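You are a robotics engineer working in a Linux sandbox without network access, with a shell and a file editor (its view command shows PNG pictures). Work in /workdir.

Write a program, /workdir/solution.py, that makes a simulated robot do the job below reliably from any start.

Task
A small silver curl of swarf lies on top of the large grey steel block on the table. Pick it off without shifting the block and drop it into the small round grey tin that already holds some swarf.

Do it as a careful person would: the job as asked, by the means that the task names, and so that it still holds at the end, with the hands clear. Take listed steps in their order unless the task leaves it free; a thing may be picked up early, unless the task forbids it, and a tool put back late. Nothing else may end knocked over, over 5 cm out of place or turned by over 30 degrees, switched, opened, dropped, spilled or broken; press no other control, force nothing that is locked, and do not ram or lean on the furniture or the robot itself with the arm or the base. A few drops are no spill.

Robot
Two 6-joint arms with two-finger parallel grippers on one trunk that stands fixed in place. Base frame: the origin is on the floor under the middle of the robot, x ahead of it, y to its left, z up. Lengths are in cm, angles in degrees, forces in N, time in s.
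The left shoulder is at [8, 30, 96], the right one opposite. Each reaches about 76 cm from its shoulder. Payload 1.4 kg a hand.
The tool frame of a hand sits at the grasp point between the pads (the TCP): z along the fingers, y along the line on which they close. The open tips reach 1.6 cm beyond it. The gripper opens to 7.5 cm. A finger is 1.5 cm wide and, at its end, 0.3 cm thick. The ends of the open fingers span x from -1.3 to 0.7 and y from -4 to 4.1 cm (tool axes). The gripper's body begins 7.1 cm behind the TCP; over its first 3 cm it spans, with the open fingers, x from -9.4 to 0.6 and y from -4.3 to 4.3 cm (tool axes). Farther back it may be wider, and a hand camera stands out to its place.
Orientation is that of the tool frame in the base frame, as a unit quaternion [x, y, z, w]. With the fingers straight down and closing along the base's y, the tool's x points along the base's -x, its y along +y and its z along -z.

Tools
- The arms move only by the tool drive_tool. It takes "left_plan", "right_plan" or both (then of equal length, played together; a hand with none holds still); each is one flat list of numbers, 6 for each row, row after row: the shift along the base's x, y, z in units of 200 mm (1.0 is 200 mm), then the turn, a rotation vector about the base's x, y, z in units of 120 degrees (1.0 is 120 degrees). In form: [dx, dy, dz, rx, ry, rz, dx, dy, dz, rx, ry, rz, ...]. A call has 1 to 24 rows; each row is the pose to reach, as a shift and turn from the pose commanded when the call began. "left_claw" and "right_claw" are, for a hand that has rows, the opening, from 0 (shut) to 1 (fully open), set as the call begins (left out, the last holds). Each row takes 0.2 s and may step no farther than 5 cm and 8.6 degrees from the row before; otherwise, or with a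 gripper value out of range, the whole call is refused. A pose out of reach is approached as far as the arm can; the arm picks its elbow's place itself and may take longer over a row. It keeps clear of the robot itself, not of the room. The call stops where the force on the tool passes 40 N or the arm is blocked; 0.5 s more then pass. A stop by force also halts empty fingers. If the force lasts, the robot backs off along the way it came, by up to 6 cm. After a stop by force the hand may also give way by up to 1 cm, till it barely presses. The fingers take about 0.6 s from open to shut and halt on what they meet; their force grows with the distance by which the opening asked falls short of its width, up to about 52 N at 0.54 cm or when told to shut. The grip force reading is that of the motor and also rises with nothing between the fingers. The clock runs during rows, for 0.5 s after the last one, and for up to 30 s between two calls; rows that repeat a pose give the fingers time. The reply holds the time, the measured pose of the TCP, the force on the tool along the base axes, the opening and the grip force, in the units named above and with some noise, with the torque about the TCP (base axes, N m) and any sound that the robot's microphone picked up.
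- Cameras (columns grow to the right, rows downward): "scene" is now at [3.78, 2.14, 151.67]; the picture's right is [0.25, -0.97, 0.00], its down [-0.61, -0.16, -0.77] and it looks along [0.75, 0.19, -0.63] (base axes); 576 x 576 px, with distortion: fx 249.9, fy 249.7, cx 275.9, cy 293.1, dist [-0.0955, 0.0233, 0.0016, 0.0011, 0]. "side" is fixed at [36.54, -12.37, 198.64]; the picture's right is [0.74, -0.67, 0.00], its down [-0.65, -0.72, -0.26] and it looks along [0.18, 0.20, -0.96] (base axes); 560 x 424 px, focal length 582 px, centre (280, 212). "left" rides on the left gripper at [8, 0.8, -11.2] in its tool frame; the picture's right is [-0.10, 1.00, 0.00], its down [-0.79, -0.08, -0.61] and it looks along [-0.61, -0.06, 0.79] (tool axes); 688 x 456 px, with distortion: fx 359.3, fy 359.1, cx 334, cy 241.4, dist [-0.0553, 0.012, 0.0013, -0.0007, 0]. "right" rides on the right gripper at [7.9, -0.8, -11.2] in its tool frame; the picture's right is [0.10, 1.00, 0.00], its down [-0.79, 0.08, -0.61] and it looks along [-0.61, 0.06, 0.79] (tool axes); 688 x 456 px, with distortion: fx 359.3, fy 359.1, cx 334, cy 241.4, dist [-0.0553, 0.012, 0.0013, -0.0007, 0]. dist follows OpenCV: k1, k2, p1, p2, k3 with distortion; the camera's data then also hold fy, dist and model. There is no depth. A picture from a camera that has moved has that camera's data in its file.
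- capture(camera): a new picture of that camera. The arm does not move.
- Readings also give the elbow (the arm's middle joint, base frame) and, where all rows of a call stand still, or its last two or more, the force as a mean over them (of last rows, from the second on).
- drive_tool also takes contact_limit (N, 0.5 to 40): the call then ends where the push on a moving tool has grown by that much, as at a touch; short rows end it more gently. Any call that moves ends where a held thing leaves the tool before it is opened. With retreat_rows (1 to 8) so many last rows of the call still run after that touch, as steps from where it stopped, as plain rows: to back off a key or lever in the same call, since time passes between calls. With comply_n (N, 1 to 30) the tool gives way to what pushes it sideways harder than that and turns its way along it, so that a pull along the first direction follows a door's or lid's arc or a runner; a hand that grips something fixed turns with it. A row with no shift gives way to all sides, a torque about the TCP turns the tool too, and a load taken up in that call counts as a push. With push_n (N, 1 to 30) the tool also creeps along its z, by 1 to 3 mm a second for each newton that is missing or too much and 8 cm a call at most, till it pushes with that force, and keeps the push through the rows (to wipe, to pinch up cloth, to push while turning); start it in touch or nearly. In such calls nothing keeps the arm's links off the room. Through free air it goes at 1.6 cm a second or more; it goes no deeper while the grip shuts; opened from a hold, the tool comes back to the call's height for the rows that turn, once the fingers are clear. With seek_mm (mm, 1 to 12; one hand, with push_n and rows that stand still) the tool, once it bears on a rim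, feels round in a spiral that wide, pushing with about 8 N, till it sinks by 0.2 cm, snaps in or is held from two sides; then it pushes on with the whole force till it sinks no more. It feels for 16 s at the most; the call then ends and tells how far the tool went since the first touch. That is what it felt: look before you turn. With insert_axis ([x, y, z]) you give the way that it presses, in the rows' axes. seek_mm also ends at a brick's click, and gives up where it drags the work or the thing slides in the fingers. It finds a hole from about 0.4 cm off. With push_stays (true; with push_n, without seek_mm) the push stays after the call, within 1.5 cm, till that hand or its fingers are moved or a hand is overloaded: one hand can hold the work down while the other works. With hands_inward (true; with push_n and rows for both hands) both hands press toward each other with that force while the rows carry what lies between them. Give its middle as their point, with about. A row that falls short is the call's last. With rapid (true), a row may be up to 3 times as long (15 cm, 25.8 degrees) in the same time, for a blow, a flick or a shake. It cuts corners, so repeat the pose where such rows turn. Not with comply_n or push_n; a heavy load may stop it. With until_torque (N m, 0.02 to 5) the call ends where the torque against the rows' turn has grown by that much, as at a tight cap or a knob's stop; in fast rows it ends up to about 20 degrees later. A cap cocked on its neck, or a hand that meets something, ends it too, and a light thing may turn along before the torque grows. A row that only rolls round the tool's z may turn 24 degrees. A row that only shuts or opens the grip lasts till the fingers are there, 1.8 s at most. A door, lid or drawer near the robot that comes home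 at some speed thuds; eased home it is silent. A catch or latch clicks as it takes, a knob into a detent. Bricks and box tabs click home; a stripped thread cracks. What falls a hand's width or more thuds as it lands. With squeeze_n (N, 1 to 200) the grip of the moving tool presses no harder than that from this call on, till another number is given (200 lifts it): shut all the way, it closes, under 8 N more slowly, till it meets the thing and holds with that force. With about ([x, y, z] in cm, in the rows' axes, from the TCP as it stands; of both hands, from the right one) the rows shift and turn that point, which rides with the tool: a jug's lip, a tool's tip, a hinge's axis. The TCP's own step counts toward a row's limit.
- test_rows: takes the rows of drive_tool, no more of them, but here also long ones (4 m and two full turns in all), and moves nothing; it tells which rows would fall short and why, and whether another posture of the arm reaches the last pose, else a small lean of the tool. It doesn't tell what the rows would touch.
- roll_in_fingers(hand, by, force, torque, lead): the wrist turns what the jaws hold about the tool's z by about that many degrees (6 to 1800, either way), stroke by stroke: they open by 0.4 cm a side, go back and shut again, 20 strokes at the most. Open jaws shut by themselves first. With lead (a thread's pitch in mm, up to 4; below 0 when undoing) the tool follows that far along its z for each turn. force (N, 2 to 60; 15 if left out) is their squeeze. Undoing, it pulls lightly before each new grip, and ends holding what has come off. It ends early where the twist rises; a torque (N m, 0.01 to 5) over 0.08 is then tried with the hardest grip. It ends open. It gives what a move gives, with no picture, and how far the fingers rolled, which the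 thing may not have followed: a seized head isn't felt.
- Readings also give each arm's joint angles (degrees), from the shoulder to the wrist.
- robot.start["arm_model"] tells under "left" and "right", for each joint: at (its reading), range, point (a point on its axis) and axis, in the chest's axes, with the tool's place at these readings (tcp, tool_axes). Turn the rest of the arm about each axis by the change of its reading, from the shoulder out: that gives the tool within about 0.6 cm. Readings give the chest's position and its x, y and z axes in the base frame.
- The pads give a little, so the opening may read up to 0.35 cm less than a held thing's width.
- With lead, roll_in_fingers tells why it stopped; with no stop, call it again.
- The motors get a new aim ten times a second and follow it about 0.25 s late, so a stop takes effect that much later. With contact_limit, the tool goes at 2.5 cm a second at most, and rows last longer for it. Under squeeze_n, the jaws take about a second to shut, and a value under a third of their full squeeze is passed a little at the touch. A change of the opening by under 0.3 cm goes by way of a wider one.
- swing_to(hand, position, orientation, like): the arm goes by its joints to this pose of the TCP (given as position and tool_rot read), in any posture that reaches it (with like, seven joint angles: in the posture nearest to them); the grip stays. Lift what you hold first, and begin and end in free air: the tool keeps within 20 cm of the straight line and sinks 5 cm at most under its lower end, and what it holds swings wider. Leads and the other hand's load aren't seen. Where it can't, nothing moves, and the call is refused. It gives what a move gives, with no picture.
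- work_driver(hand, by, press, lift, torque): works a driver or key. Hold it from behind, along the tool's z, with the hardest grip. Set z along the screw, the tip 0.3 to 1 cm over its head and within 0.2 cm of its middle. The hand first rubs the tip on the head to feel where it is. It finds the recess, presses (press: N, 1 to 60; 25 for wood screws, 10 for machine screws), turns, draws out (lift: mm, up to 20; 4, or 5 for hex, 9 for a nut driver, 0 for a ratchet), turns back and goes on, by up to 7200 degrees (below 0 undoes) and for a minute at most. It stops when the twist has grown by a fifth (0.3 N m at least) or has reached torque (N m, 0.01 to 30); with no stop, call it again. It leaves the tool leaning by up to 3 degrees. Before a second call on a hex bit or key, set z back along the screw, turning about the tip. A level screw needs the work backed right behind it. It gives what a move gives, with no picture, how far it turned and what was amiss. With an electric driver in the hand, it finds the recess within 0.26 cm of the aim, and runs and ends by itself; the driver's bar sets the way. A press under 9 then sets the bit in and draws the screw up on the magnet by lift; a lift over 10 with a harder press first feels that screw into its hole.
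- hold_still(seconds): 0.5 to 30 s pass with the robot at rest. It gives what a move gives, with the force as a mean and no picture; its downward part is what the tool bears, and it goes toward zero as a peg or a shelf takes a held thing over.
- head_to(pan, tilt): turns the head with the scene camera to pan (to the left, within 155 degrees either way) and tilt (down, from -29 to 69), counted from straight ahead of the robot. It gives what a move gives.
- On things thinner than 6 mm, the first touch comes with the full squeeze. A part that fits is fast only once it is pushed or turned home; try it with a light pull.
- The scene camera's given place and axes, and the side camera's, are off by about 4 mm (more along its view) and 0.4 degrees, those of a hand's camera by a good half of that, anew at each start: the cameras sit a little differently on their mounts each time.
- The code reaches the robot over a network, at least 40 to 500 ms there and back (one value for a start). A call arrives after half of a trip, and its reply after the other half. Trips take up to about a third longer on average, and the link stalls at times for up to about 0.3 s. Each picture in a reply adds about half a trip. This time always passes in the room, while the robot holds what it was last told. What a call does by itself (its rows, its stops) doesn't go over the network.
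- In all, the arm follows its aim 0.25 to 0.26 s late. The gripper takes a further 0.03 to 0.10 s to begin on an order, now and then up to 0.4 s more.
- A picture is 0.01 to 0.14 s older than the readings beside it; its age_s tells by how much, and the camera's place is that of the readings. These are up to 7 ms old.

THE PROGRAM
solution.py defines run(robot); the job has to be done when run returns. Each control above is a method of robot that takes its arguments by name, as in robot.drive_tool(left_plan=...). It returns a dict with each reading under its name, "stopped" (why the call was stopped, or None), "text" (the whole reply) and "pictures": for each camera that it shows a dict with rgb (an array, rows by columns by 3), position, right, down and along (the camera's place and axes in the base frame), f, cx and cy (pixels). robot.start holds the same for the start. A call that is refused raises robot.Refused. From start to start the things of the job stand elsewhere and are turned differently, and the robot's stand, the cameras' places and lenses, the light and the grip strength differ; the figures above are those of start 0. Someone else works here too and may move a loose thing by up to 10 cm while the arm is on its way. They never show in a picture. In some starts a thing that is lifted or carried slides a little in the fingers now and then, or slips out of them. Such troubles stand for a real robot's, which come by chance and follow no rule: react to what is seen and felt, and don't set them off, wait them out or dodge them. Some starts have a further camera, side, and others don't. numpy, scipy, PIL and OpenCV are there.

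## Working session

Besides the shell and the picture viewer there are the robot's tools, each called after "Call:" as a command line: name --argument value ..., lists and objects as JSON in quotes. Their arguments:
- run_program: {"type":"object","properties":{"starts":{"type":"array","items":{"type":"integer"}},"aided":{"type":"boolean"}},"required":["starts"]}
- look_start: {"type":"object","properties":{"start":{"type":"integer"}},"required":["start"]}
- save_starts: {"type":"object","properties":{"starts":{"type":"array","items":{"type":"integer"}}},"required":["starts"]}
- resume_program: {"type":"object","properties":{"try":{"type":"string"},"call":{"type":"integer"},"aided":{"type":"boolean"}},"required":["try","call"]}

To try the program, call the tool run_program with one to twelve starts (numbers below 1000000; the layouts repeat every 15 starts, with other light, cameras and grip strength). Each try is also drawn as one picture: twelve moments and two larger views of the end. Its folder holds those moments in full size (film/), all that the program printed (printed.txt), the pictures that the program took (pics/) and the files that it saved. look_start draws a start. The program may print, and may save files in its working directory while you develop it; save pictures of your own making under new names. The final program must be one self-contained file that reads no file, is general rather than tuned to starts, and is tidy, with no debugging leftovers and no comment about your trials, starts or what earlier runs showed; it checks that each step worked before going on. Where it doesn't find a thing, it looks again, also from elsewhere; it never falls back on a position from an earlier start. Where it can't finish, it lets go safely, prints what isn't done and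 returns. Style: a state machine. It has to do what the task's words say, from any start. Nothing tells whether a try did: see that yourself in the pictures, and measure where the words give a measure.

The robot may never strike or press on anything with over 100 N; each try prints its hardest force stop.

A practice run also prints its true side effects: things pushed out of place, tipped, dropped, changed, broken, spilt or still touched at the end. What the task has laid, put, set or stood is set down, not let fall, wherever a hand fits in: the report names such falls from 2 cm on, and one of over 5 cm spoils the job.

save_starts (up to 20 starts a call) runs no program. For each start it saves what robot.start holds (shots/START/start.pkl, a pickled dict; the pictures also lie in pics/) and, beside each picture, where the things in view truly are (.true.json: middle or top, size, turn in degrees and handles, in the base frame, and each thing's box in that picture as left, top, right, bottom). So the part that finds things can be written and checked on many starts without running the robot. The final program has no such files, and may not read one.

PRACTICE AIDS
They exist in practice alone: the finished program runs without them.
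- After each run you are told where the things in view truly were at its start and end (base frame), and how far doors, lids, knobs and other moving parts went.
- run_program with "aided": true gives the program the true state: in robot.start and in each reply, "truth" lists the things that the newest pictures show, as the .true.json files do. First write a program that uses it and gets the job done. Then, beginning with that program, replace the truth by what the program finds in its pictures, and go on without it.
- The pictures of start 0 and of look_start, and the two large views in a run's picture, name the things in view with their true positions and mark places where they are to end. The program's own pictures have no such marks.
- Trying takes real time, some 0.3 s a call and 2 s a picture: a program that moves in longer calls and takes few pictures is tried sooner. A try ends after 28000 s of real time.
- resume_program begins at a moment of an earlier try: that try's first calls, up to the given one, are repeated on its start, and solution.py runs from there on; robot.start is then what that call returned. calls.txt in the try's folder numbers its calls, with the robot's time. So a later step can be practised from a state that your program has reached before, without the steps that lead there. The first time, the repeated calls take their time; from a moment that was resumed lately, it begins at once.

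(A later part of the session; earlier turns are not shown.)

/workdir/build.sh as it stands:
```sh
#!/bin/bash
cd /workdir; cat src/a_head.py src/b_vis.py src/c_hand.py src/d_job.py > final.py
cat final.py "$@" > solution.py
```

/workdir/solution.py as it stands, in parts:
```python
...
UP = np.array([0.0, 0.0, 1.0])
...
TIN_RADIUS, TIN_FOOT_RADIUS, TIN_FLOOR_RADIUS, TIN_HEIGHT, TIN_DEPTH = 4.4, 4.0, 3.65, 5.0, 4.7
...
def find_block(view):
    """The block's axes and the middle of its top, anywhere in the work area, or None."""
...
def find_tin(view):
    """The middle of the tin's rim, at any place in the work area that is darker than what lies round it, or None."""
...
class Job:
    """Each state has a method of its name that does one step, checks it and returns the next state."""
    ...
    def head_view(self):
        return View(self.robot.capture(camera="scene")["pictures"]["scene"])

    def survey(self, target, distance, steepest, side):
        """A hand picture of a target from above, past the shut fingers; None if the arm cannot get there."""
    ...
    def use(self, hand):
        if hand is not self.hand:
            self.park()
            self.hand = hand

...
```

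View /workdir/view/intin.png

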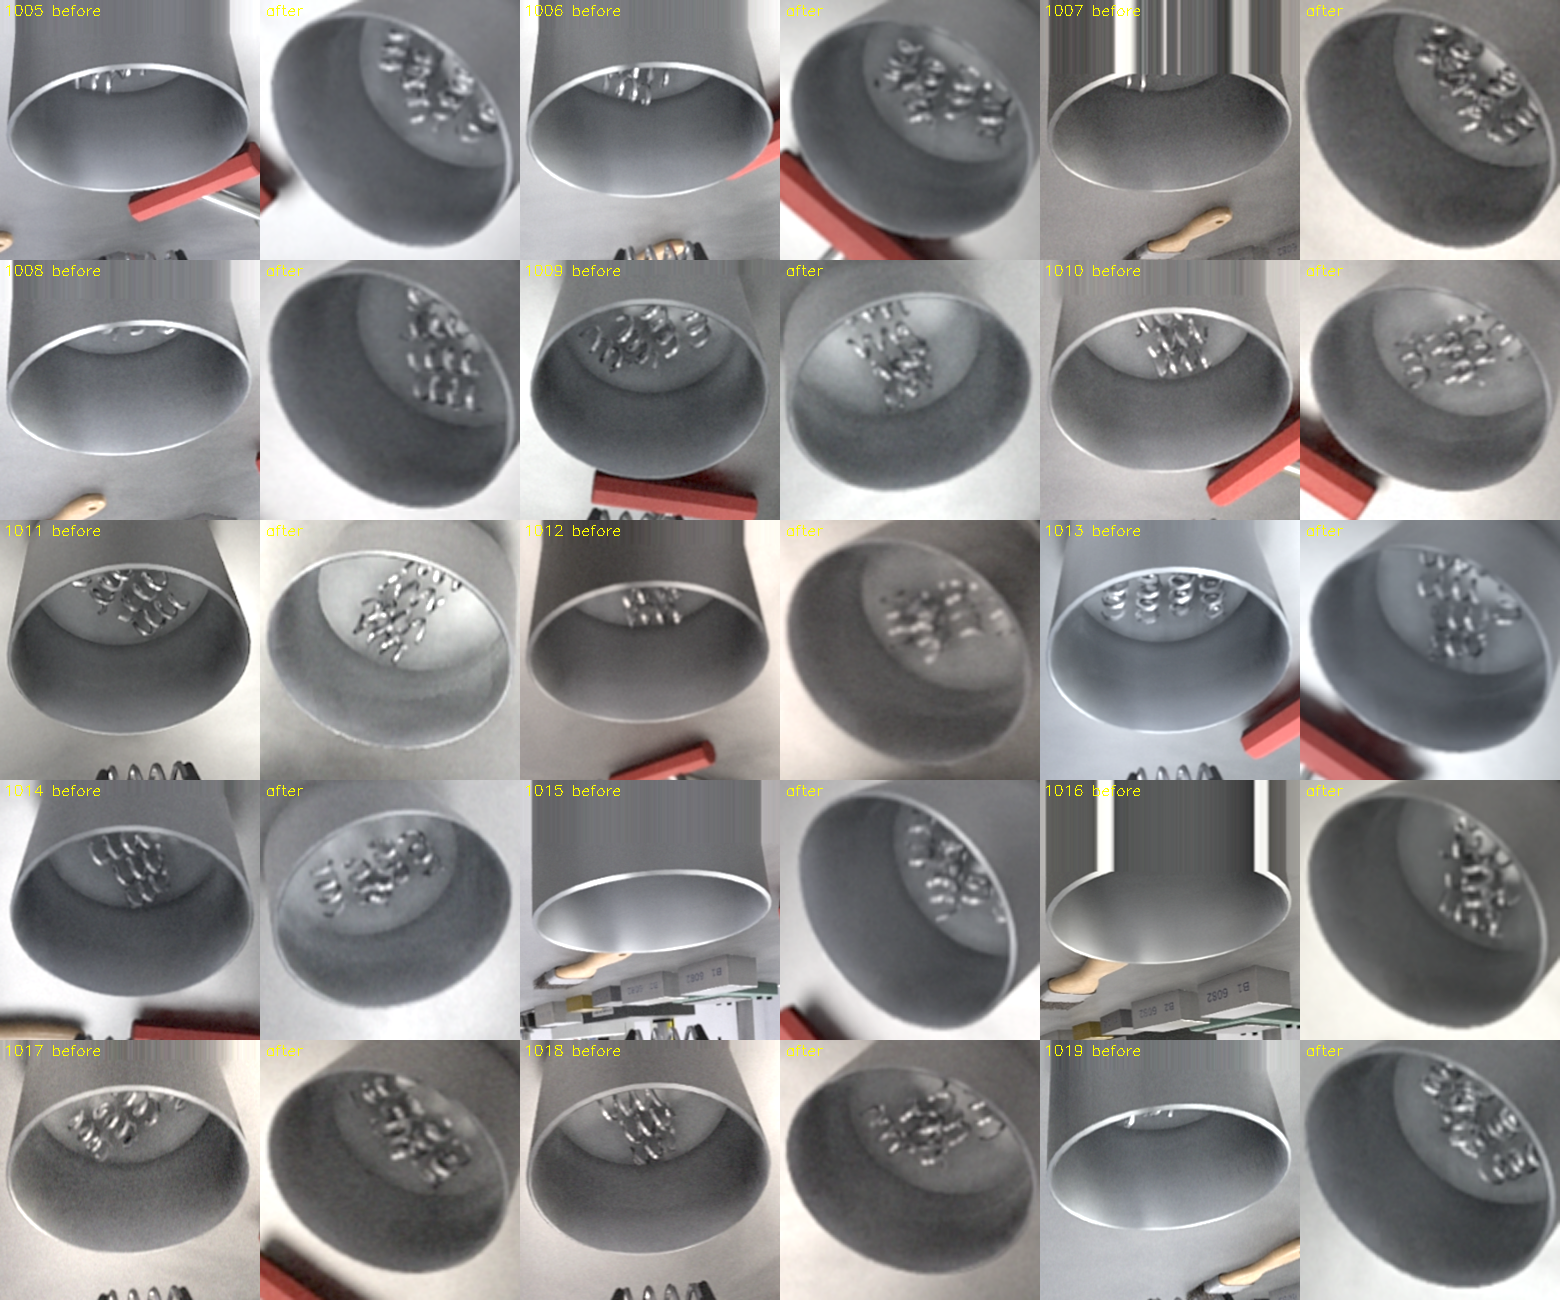

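View /workdir/view/s1008.png

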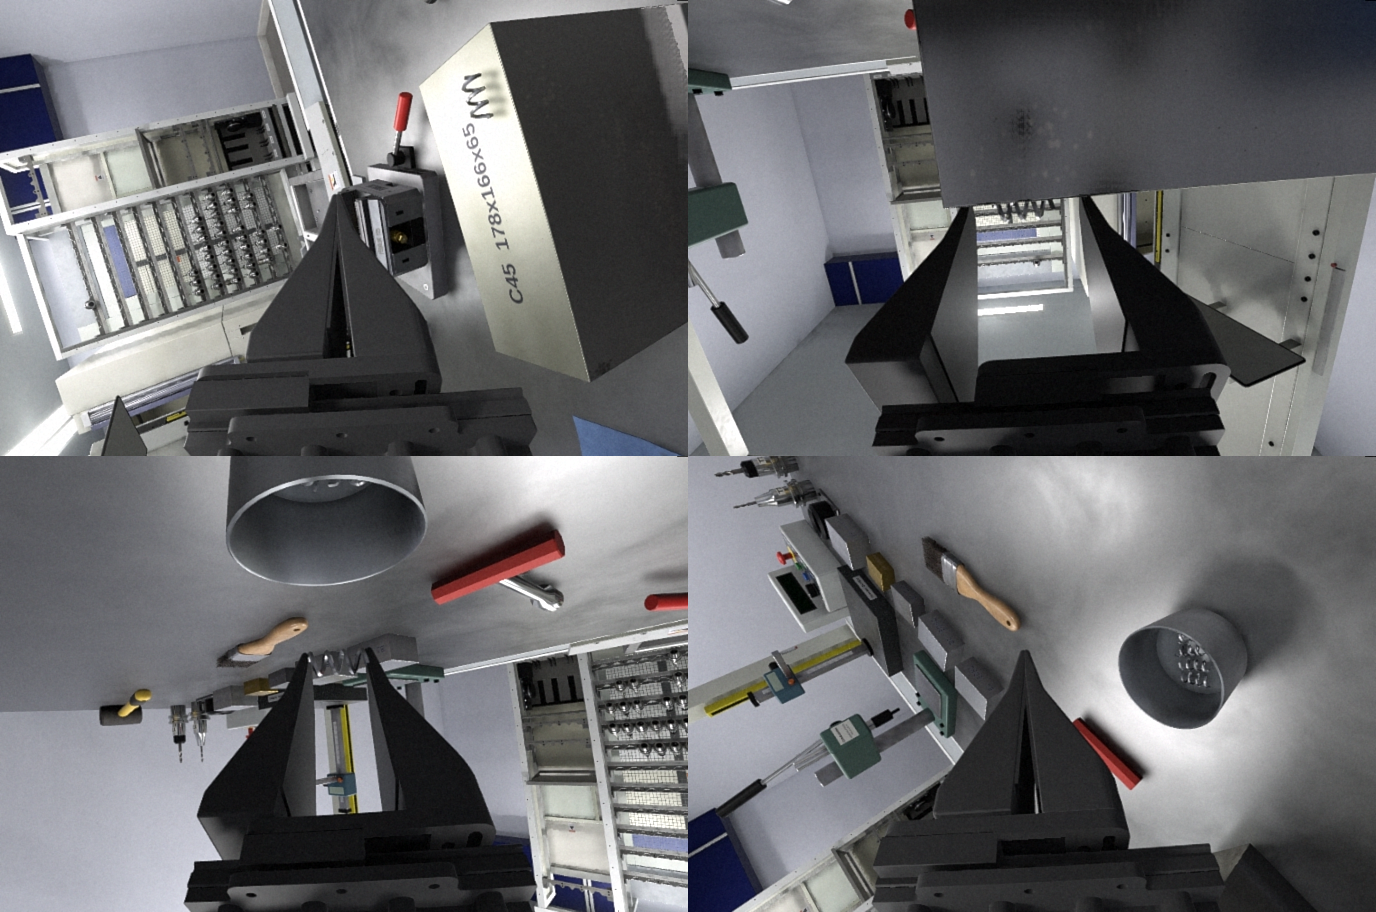

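```bash
cd /workdir; python3 - <<'E'
import cv2,numpy as np
im=cv2.imread('runs/029_start1008/pics/054_left.png')[150:275,425:565]
im=cv2.resize(im,None,fx=7,fy=7,interpolation=cv2.INTER_CUBIC).astype(float)
cv2.imwrite('view/s1008b.png',np.uint8(255*np.clip(im/200,0,1)))
E
tail -15 runs/029_start1008/calls.txt | cut -c1-200; ls -la runs/029_start1008/film
```

```text
30 68.1 s capture
31 70.9 s drive_tool
32 72.2 s hold_still
33 72.5 s capture
34 76.0 s drive_tool
35 77.3 s hold_still
36 79.5 s drive_tool
37 82.4 s drive_tool
38 83.7 s hold_still
39 87.3 s drive_tool
40 91.3 s drive_tool
41 92.6 s hold_still
42 92.9 s capture
43 100.2 s drive_tool
44 101.5 s hold_still
total 2340
drwxr-xr-x 2 agent agent   4096 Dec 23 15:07 .
drwxr-xr-x 4 agent agent   4096 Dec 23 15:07 ..
-rw-r--r-- 1 agent agent 204657 Jan  1  1970 00_0s.png
-rw-r--r-- 1 agent agent 194047 Jan  1  1970 01_5s.png
-rw-r--r-- 1 agent agent 199739 Jan  1  1970 02_10s.png
-rw-r--r-- 1 agent agent 194746 Jan  1  1970 03_17s.png
-rw-r--r-- 1 agent agent 193430 Jan  1  1970 04_34s.png
-rw-r--r-- 1 agent agent 195594 Jan  1  1970 05_42s.png
-rw-r--r-- 1 agent agent 194854 Jan  1  1970 06_58s.png
-rw-r--r-- 1 agent agent 202070 Jan  1  1970 07_62s.png
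-rw-r--r-- 1 agent agent 196999 Jan  1  1970 08_76s.png
-rw-r--r-- 1 agent agent 197353 Jan  1  1970 09_82s.png
-rw-r--r-- 1 agent agent 190694 Jan  1  1970 10_100s.png
-rw-r--r-- 1 agent agent 199140 Jan  1  1970 11_102s.png
```

View /workdir/view/s1008b.png

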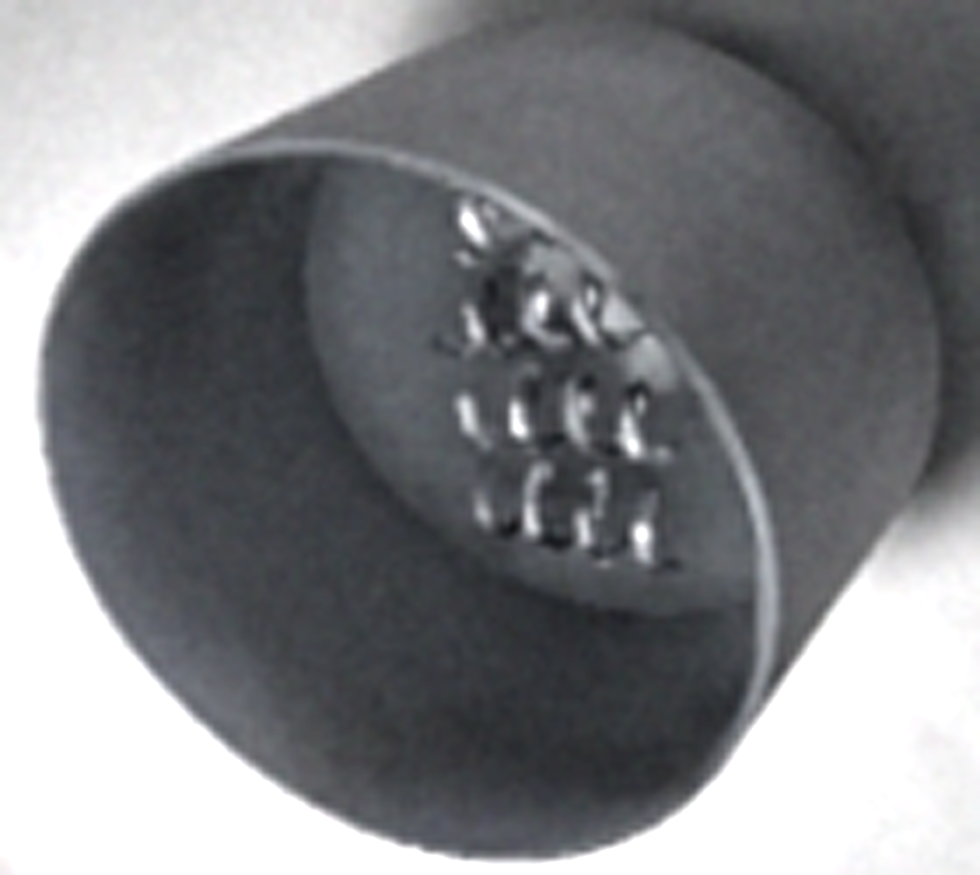

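```bash
cd /workdir; cp solution.py /workdir/solution_keep.py; cat > look_in.py <<'E'


def run(robot):
    job = Job(robot)
    view = job.head_view()
    job.bench.block_axes, job.bench.block_top = find_block(view)
    job.bench.tin_rim = find_tin(view)
    print(job.bench.tin_rim)
    for hand in job.hands[::-1]:
        job.use(hand)
        for side in (1, -1):
            v = job.survey(job.bench.tin_rim - TIN_HEIGHT * UP, 24, 75, side * hand.outward)
            print(hand.side, side, None if v is None else v.p.round(1))
E
./build.sh look_in.py; python3 - <<'E'
import pickle
E
```

```text
(no output)
```

Call:
resume_program --try "runs/029_start1008" --call 44

```text
start 1008: the program crashed; ended at 102 s after 0 calls; force stops 0; side effects: none; picture: runs/031_start1008/film.png
truly, at the start (base frame, cm): swarf tin middle [52.1, -10.8, 92.5], turned 137.0 degrees; paint brush middle [68.0, -41.0, 90.8], turned -82.0 degrees; large grey steel block middle [68.1, 15.0, 98.3], turned -90.0 degrees
truly, at the end (base frame, cm): swarf tin middle [52.1, -10.8, 92.5], turned 137.0 degrees; paint brush middle [68.0, -41.0, 90.8], turned -82.0 degrees; blue shop rag middle [72.2, 51.8, 90.1], its own corners [[60.6, 62.7, 90.1], [61.2, 40.9, 90.1], [83.2, 41.4, 90.1], [82.6, 63.2, 90.1]], 100% lying open
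truly, parts that move: front vice jaw slides from -12 (shut) to 22 (open) mm: 0.4 at the start, 0.4 to 0.4 on the way, 0.4 at the end; red plate lock lever turns from 0 (shut) to 60 (open) degrees: 0 at the start, 0 to 0 on the way, 0 at the end; brass vice spindle turns from -3960 (shut) to 2160 (open) degrees: -65 at the start, -65 to -65 on the way, -65 at the end; back vice jaw slides from -12 (shut) to 22 (open) mm: 0.4 at the start, 0.4 to 0.4 on the way, 0.4 at the end
Traceback (most recent call last):
  File "solution.py", line 1093, in run
    job = Job(robot)
  File "solution.py", line 694, in __init__
    self.hands = [Hand(robot, side) for side in ("left", "right")]
                  ~~~~^^^^^^^^^^^^^
  File "solution.py", line 410, in __init__
    view = View(start["pictures"][side])
                ~~~~~~~~~~~~~~~~~^^^^^^
KeyError: 'left'
```

```bash
cd /workdir; python3 - <<'E'
s=open('look_in.py').read()
s=s.replace("    job = Job(robot)\n","    for side in ('left', 'right'):\n        robot.start['pictures'][side] = robot.capture(camera=side)['pictures'][side]\n    job = Job(robot)\n")
open('look_in.py','w').write(s)
E
./build.sh look_in.py
```

```text
(no output)
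```

Call:
resume_program --try "runs/029_start1008" --call 44

```text
start 1008: the program ran to its end; ended at 138 s after 18 calls; force stops 0; side effects: none; picture: runs/032_start1008/film.png
truly, at the start (base frame, cm): swarf tin middle [52.1, -10.8, 92.5], turned 137.0 degrees; paint brush middle [68.0, -41.0, 90.8], turned -82.0 degrees; large grey steel block middle [68.1, 15.0, 98.3], turned -90.0 degrees
truly, at the end (base frame, cm): swarf tin middle [52.1, -10.8, 92.5], turned 137.0 degrees; swarf curl middle [50.5, -12.1, 90.9], turned 146.0 degrees; swarf curl middle [51.6, -11.3, 90.9], turned 140.0 degrees; swarf curl middle [52.4, -10.2, 90.9], turned 133.0 degrees; swarf curl middle [53.5, -9.3, 90.9], turned 128.0 degrees; red T-handle vice wrench middle [78.0, -10.1, 91.2], turned -85.0 degrees; large grey steel block middle [68.1, 15.0, 98.3], turned -90.0 degrees; paint brush middle [68.0, -41.0, 90.8], turned -82.0 degrees; aluminium blank middle [86.0, -34.0, 92.0], turned -86.0 degrees
[ 52.83146906 -11.33562826  94.99984102]
right 1 [ 44.   -3.  110.8]
right -1 [ 44.2  -3.1 110.7]
left 1 [ 38.6  -9.9 109.5]
left -1 [ 38.8 -10.  108.4]
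```

```bash
cd /workdir; ./build.sh; cmp solution.py solution_keep.py && cmp solution.py runs/030_start1019/solution.py && echo restored; ls runs/032*/pics
```

```text
restored
061_left.json
061_left.png
062_right.json
062_right.png
063_scene.json
063_scene.png
069_right.json
069_right.png
072_right.json
072_right.png
079_left.json
079_left.png
082_left.json
082_left.png
```

```bash
cd /workdir; python3 - <<'E'
import cv2,numpy as np
ims=[cv2.imread(f'runs/032_start1008/pics/{n}.png') for n in ('069_right','072_right','079_left','082_left')]
cv2.imwrite('view/s1008c.png',np.vstack([np.hstack(ims[:2]),np.hstack(ims[2:])]))
E
```

```text
(no output)
```

View /workdir/view/s1008c.png

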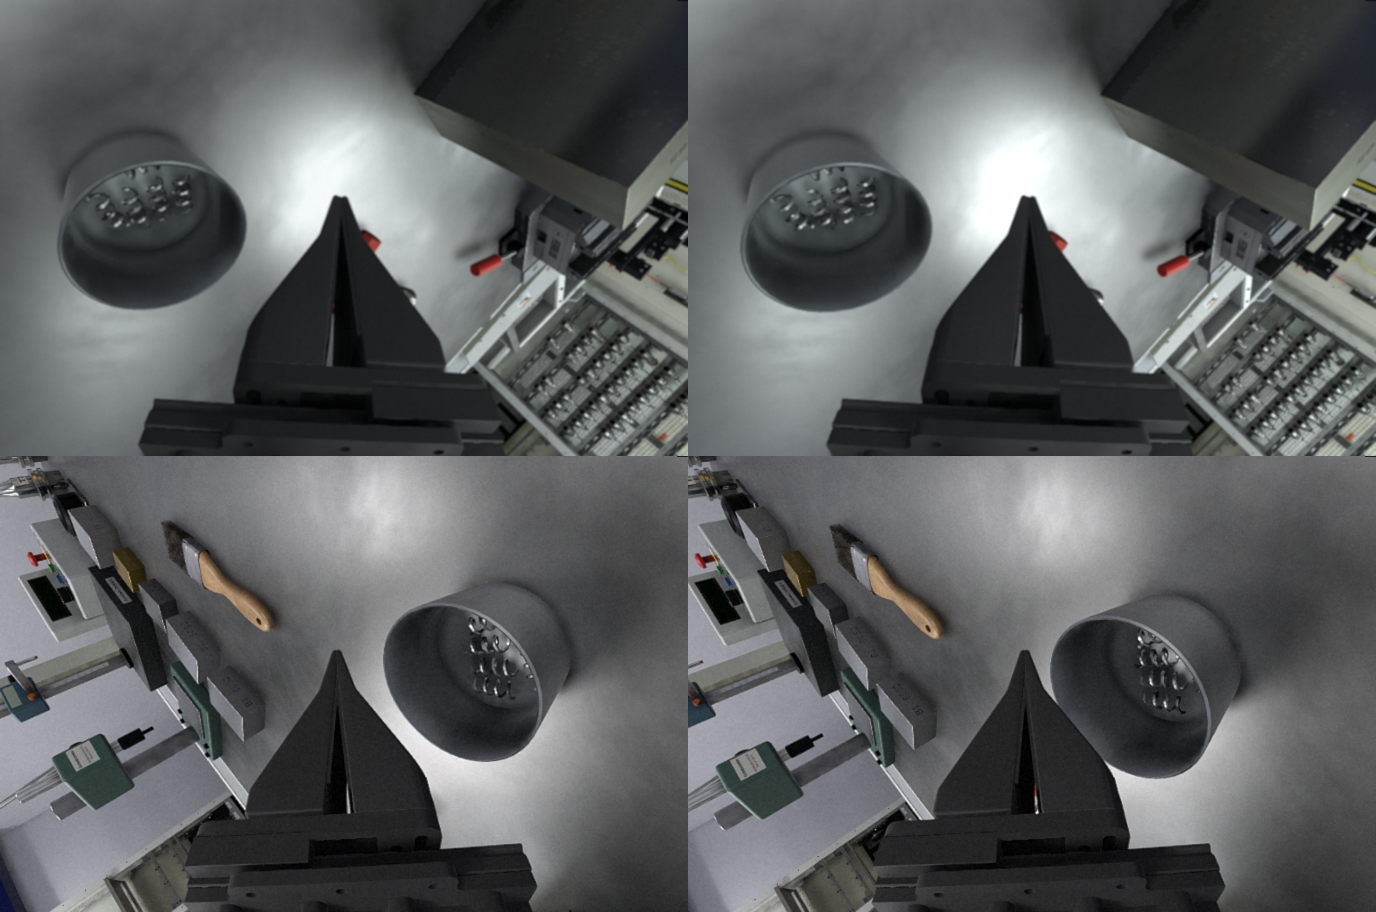

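```bash
cd /workdir; python3 - <<'E'
import cv2,numpy as np
a=cv2.imread('runs/032_start1008/pics/069_right.png')[140:250,75:215]
b=cv2.imread('runs/032_start1008/pics/079_left.png')[150:260,430:570]
f=lambda im: np.uint8(255*np.clip(cv2.resize(im,None,fx=5,fy=5,interpolation=cv2.INTER_CUBIC)/170.,0,1))
cv2.imwrite('view/s1008d.png',np.hstack([f(a),f(b)]))
E
cmp solution.py runs/030_start1019/solution.py && echo "solution.py is the version that was run"; grep -nE "open\(|pickle|truth|trace|debug" solution.py
```

```text
solution.py is the version that was run
```

View /workdir/view/s1008d.png

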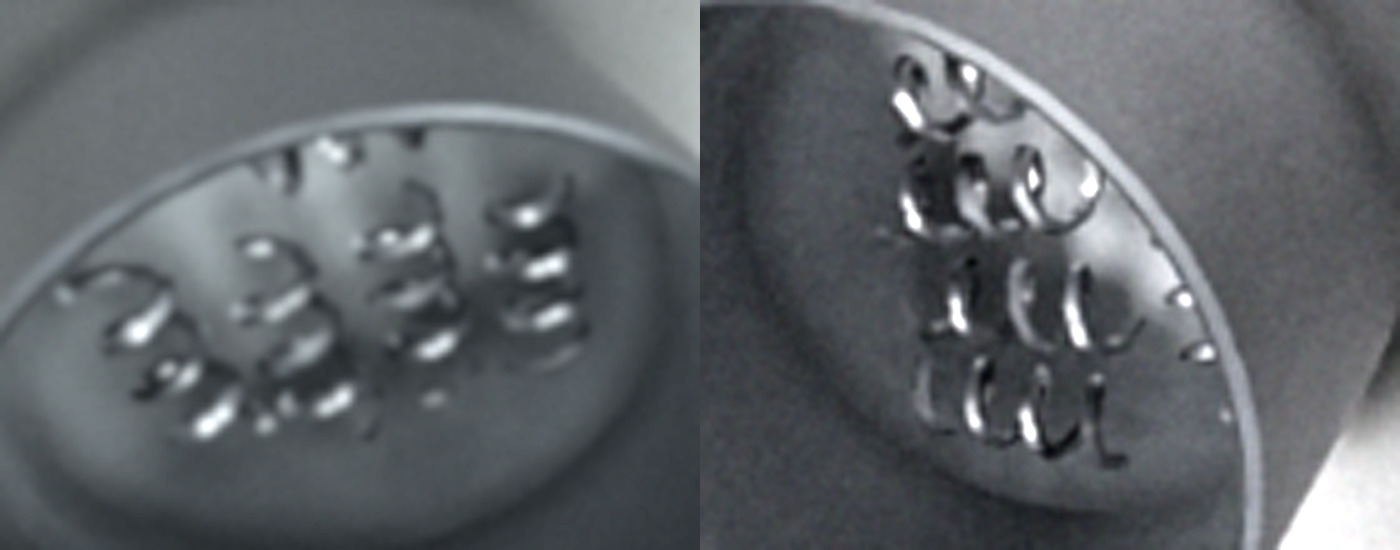

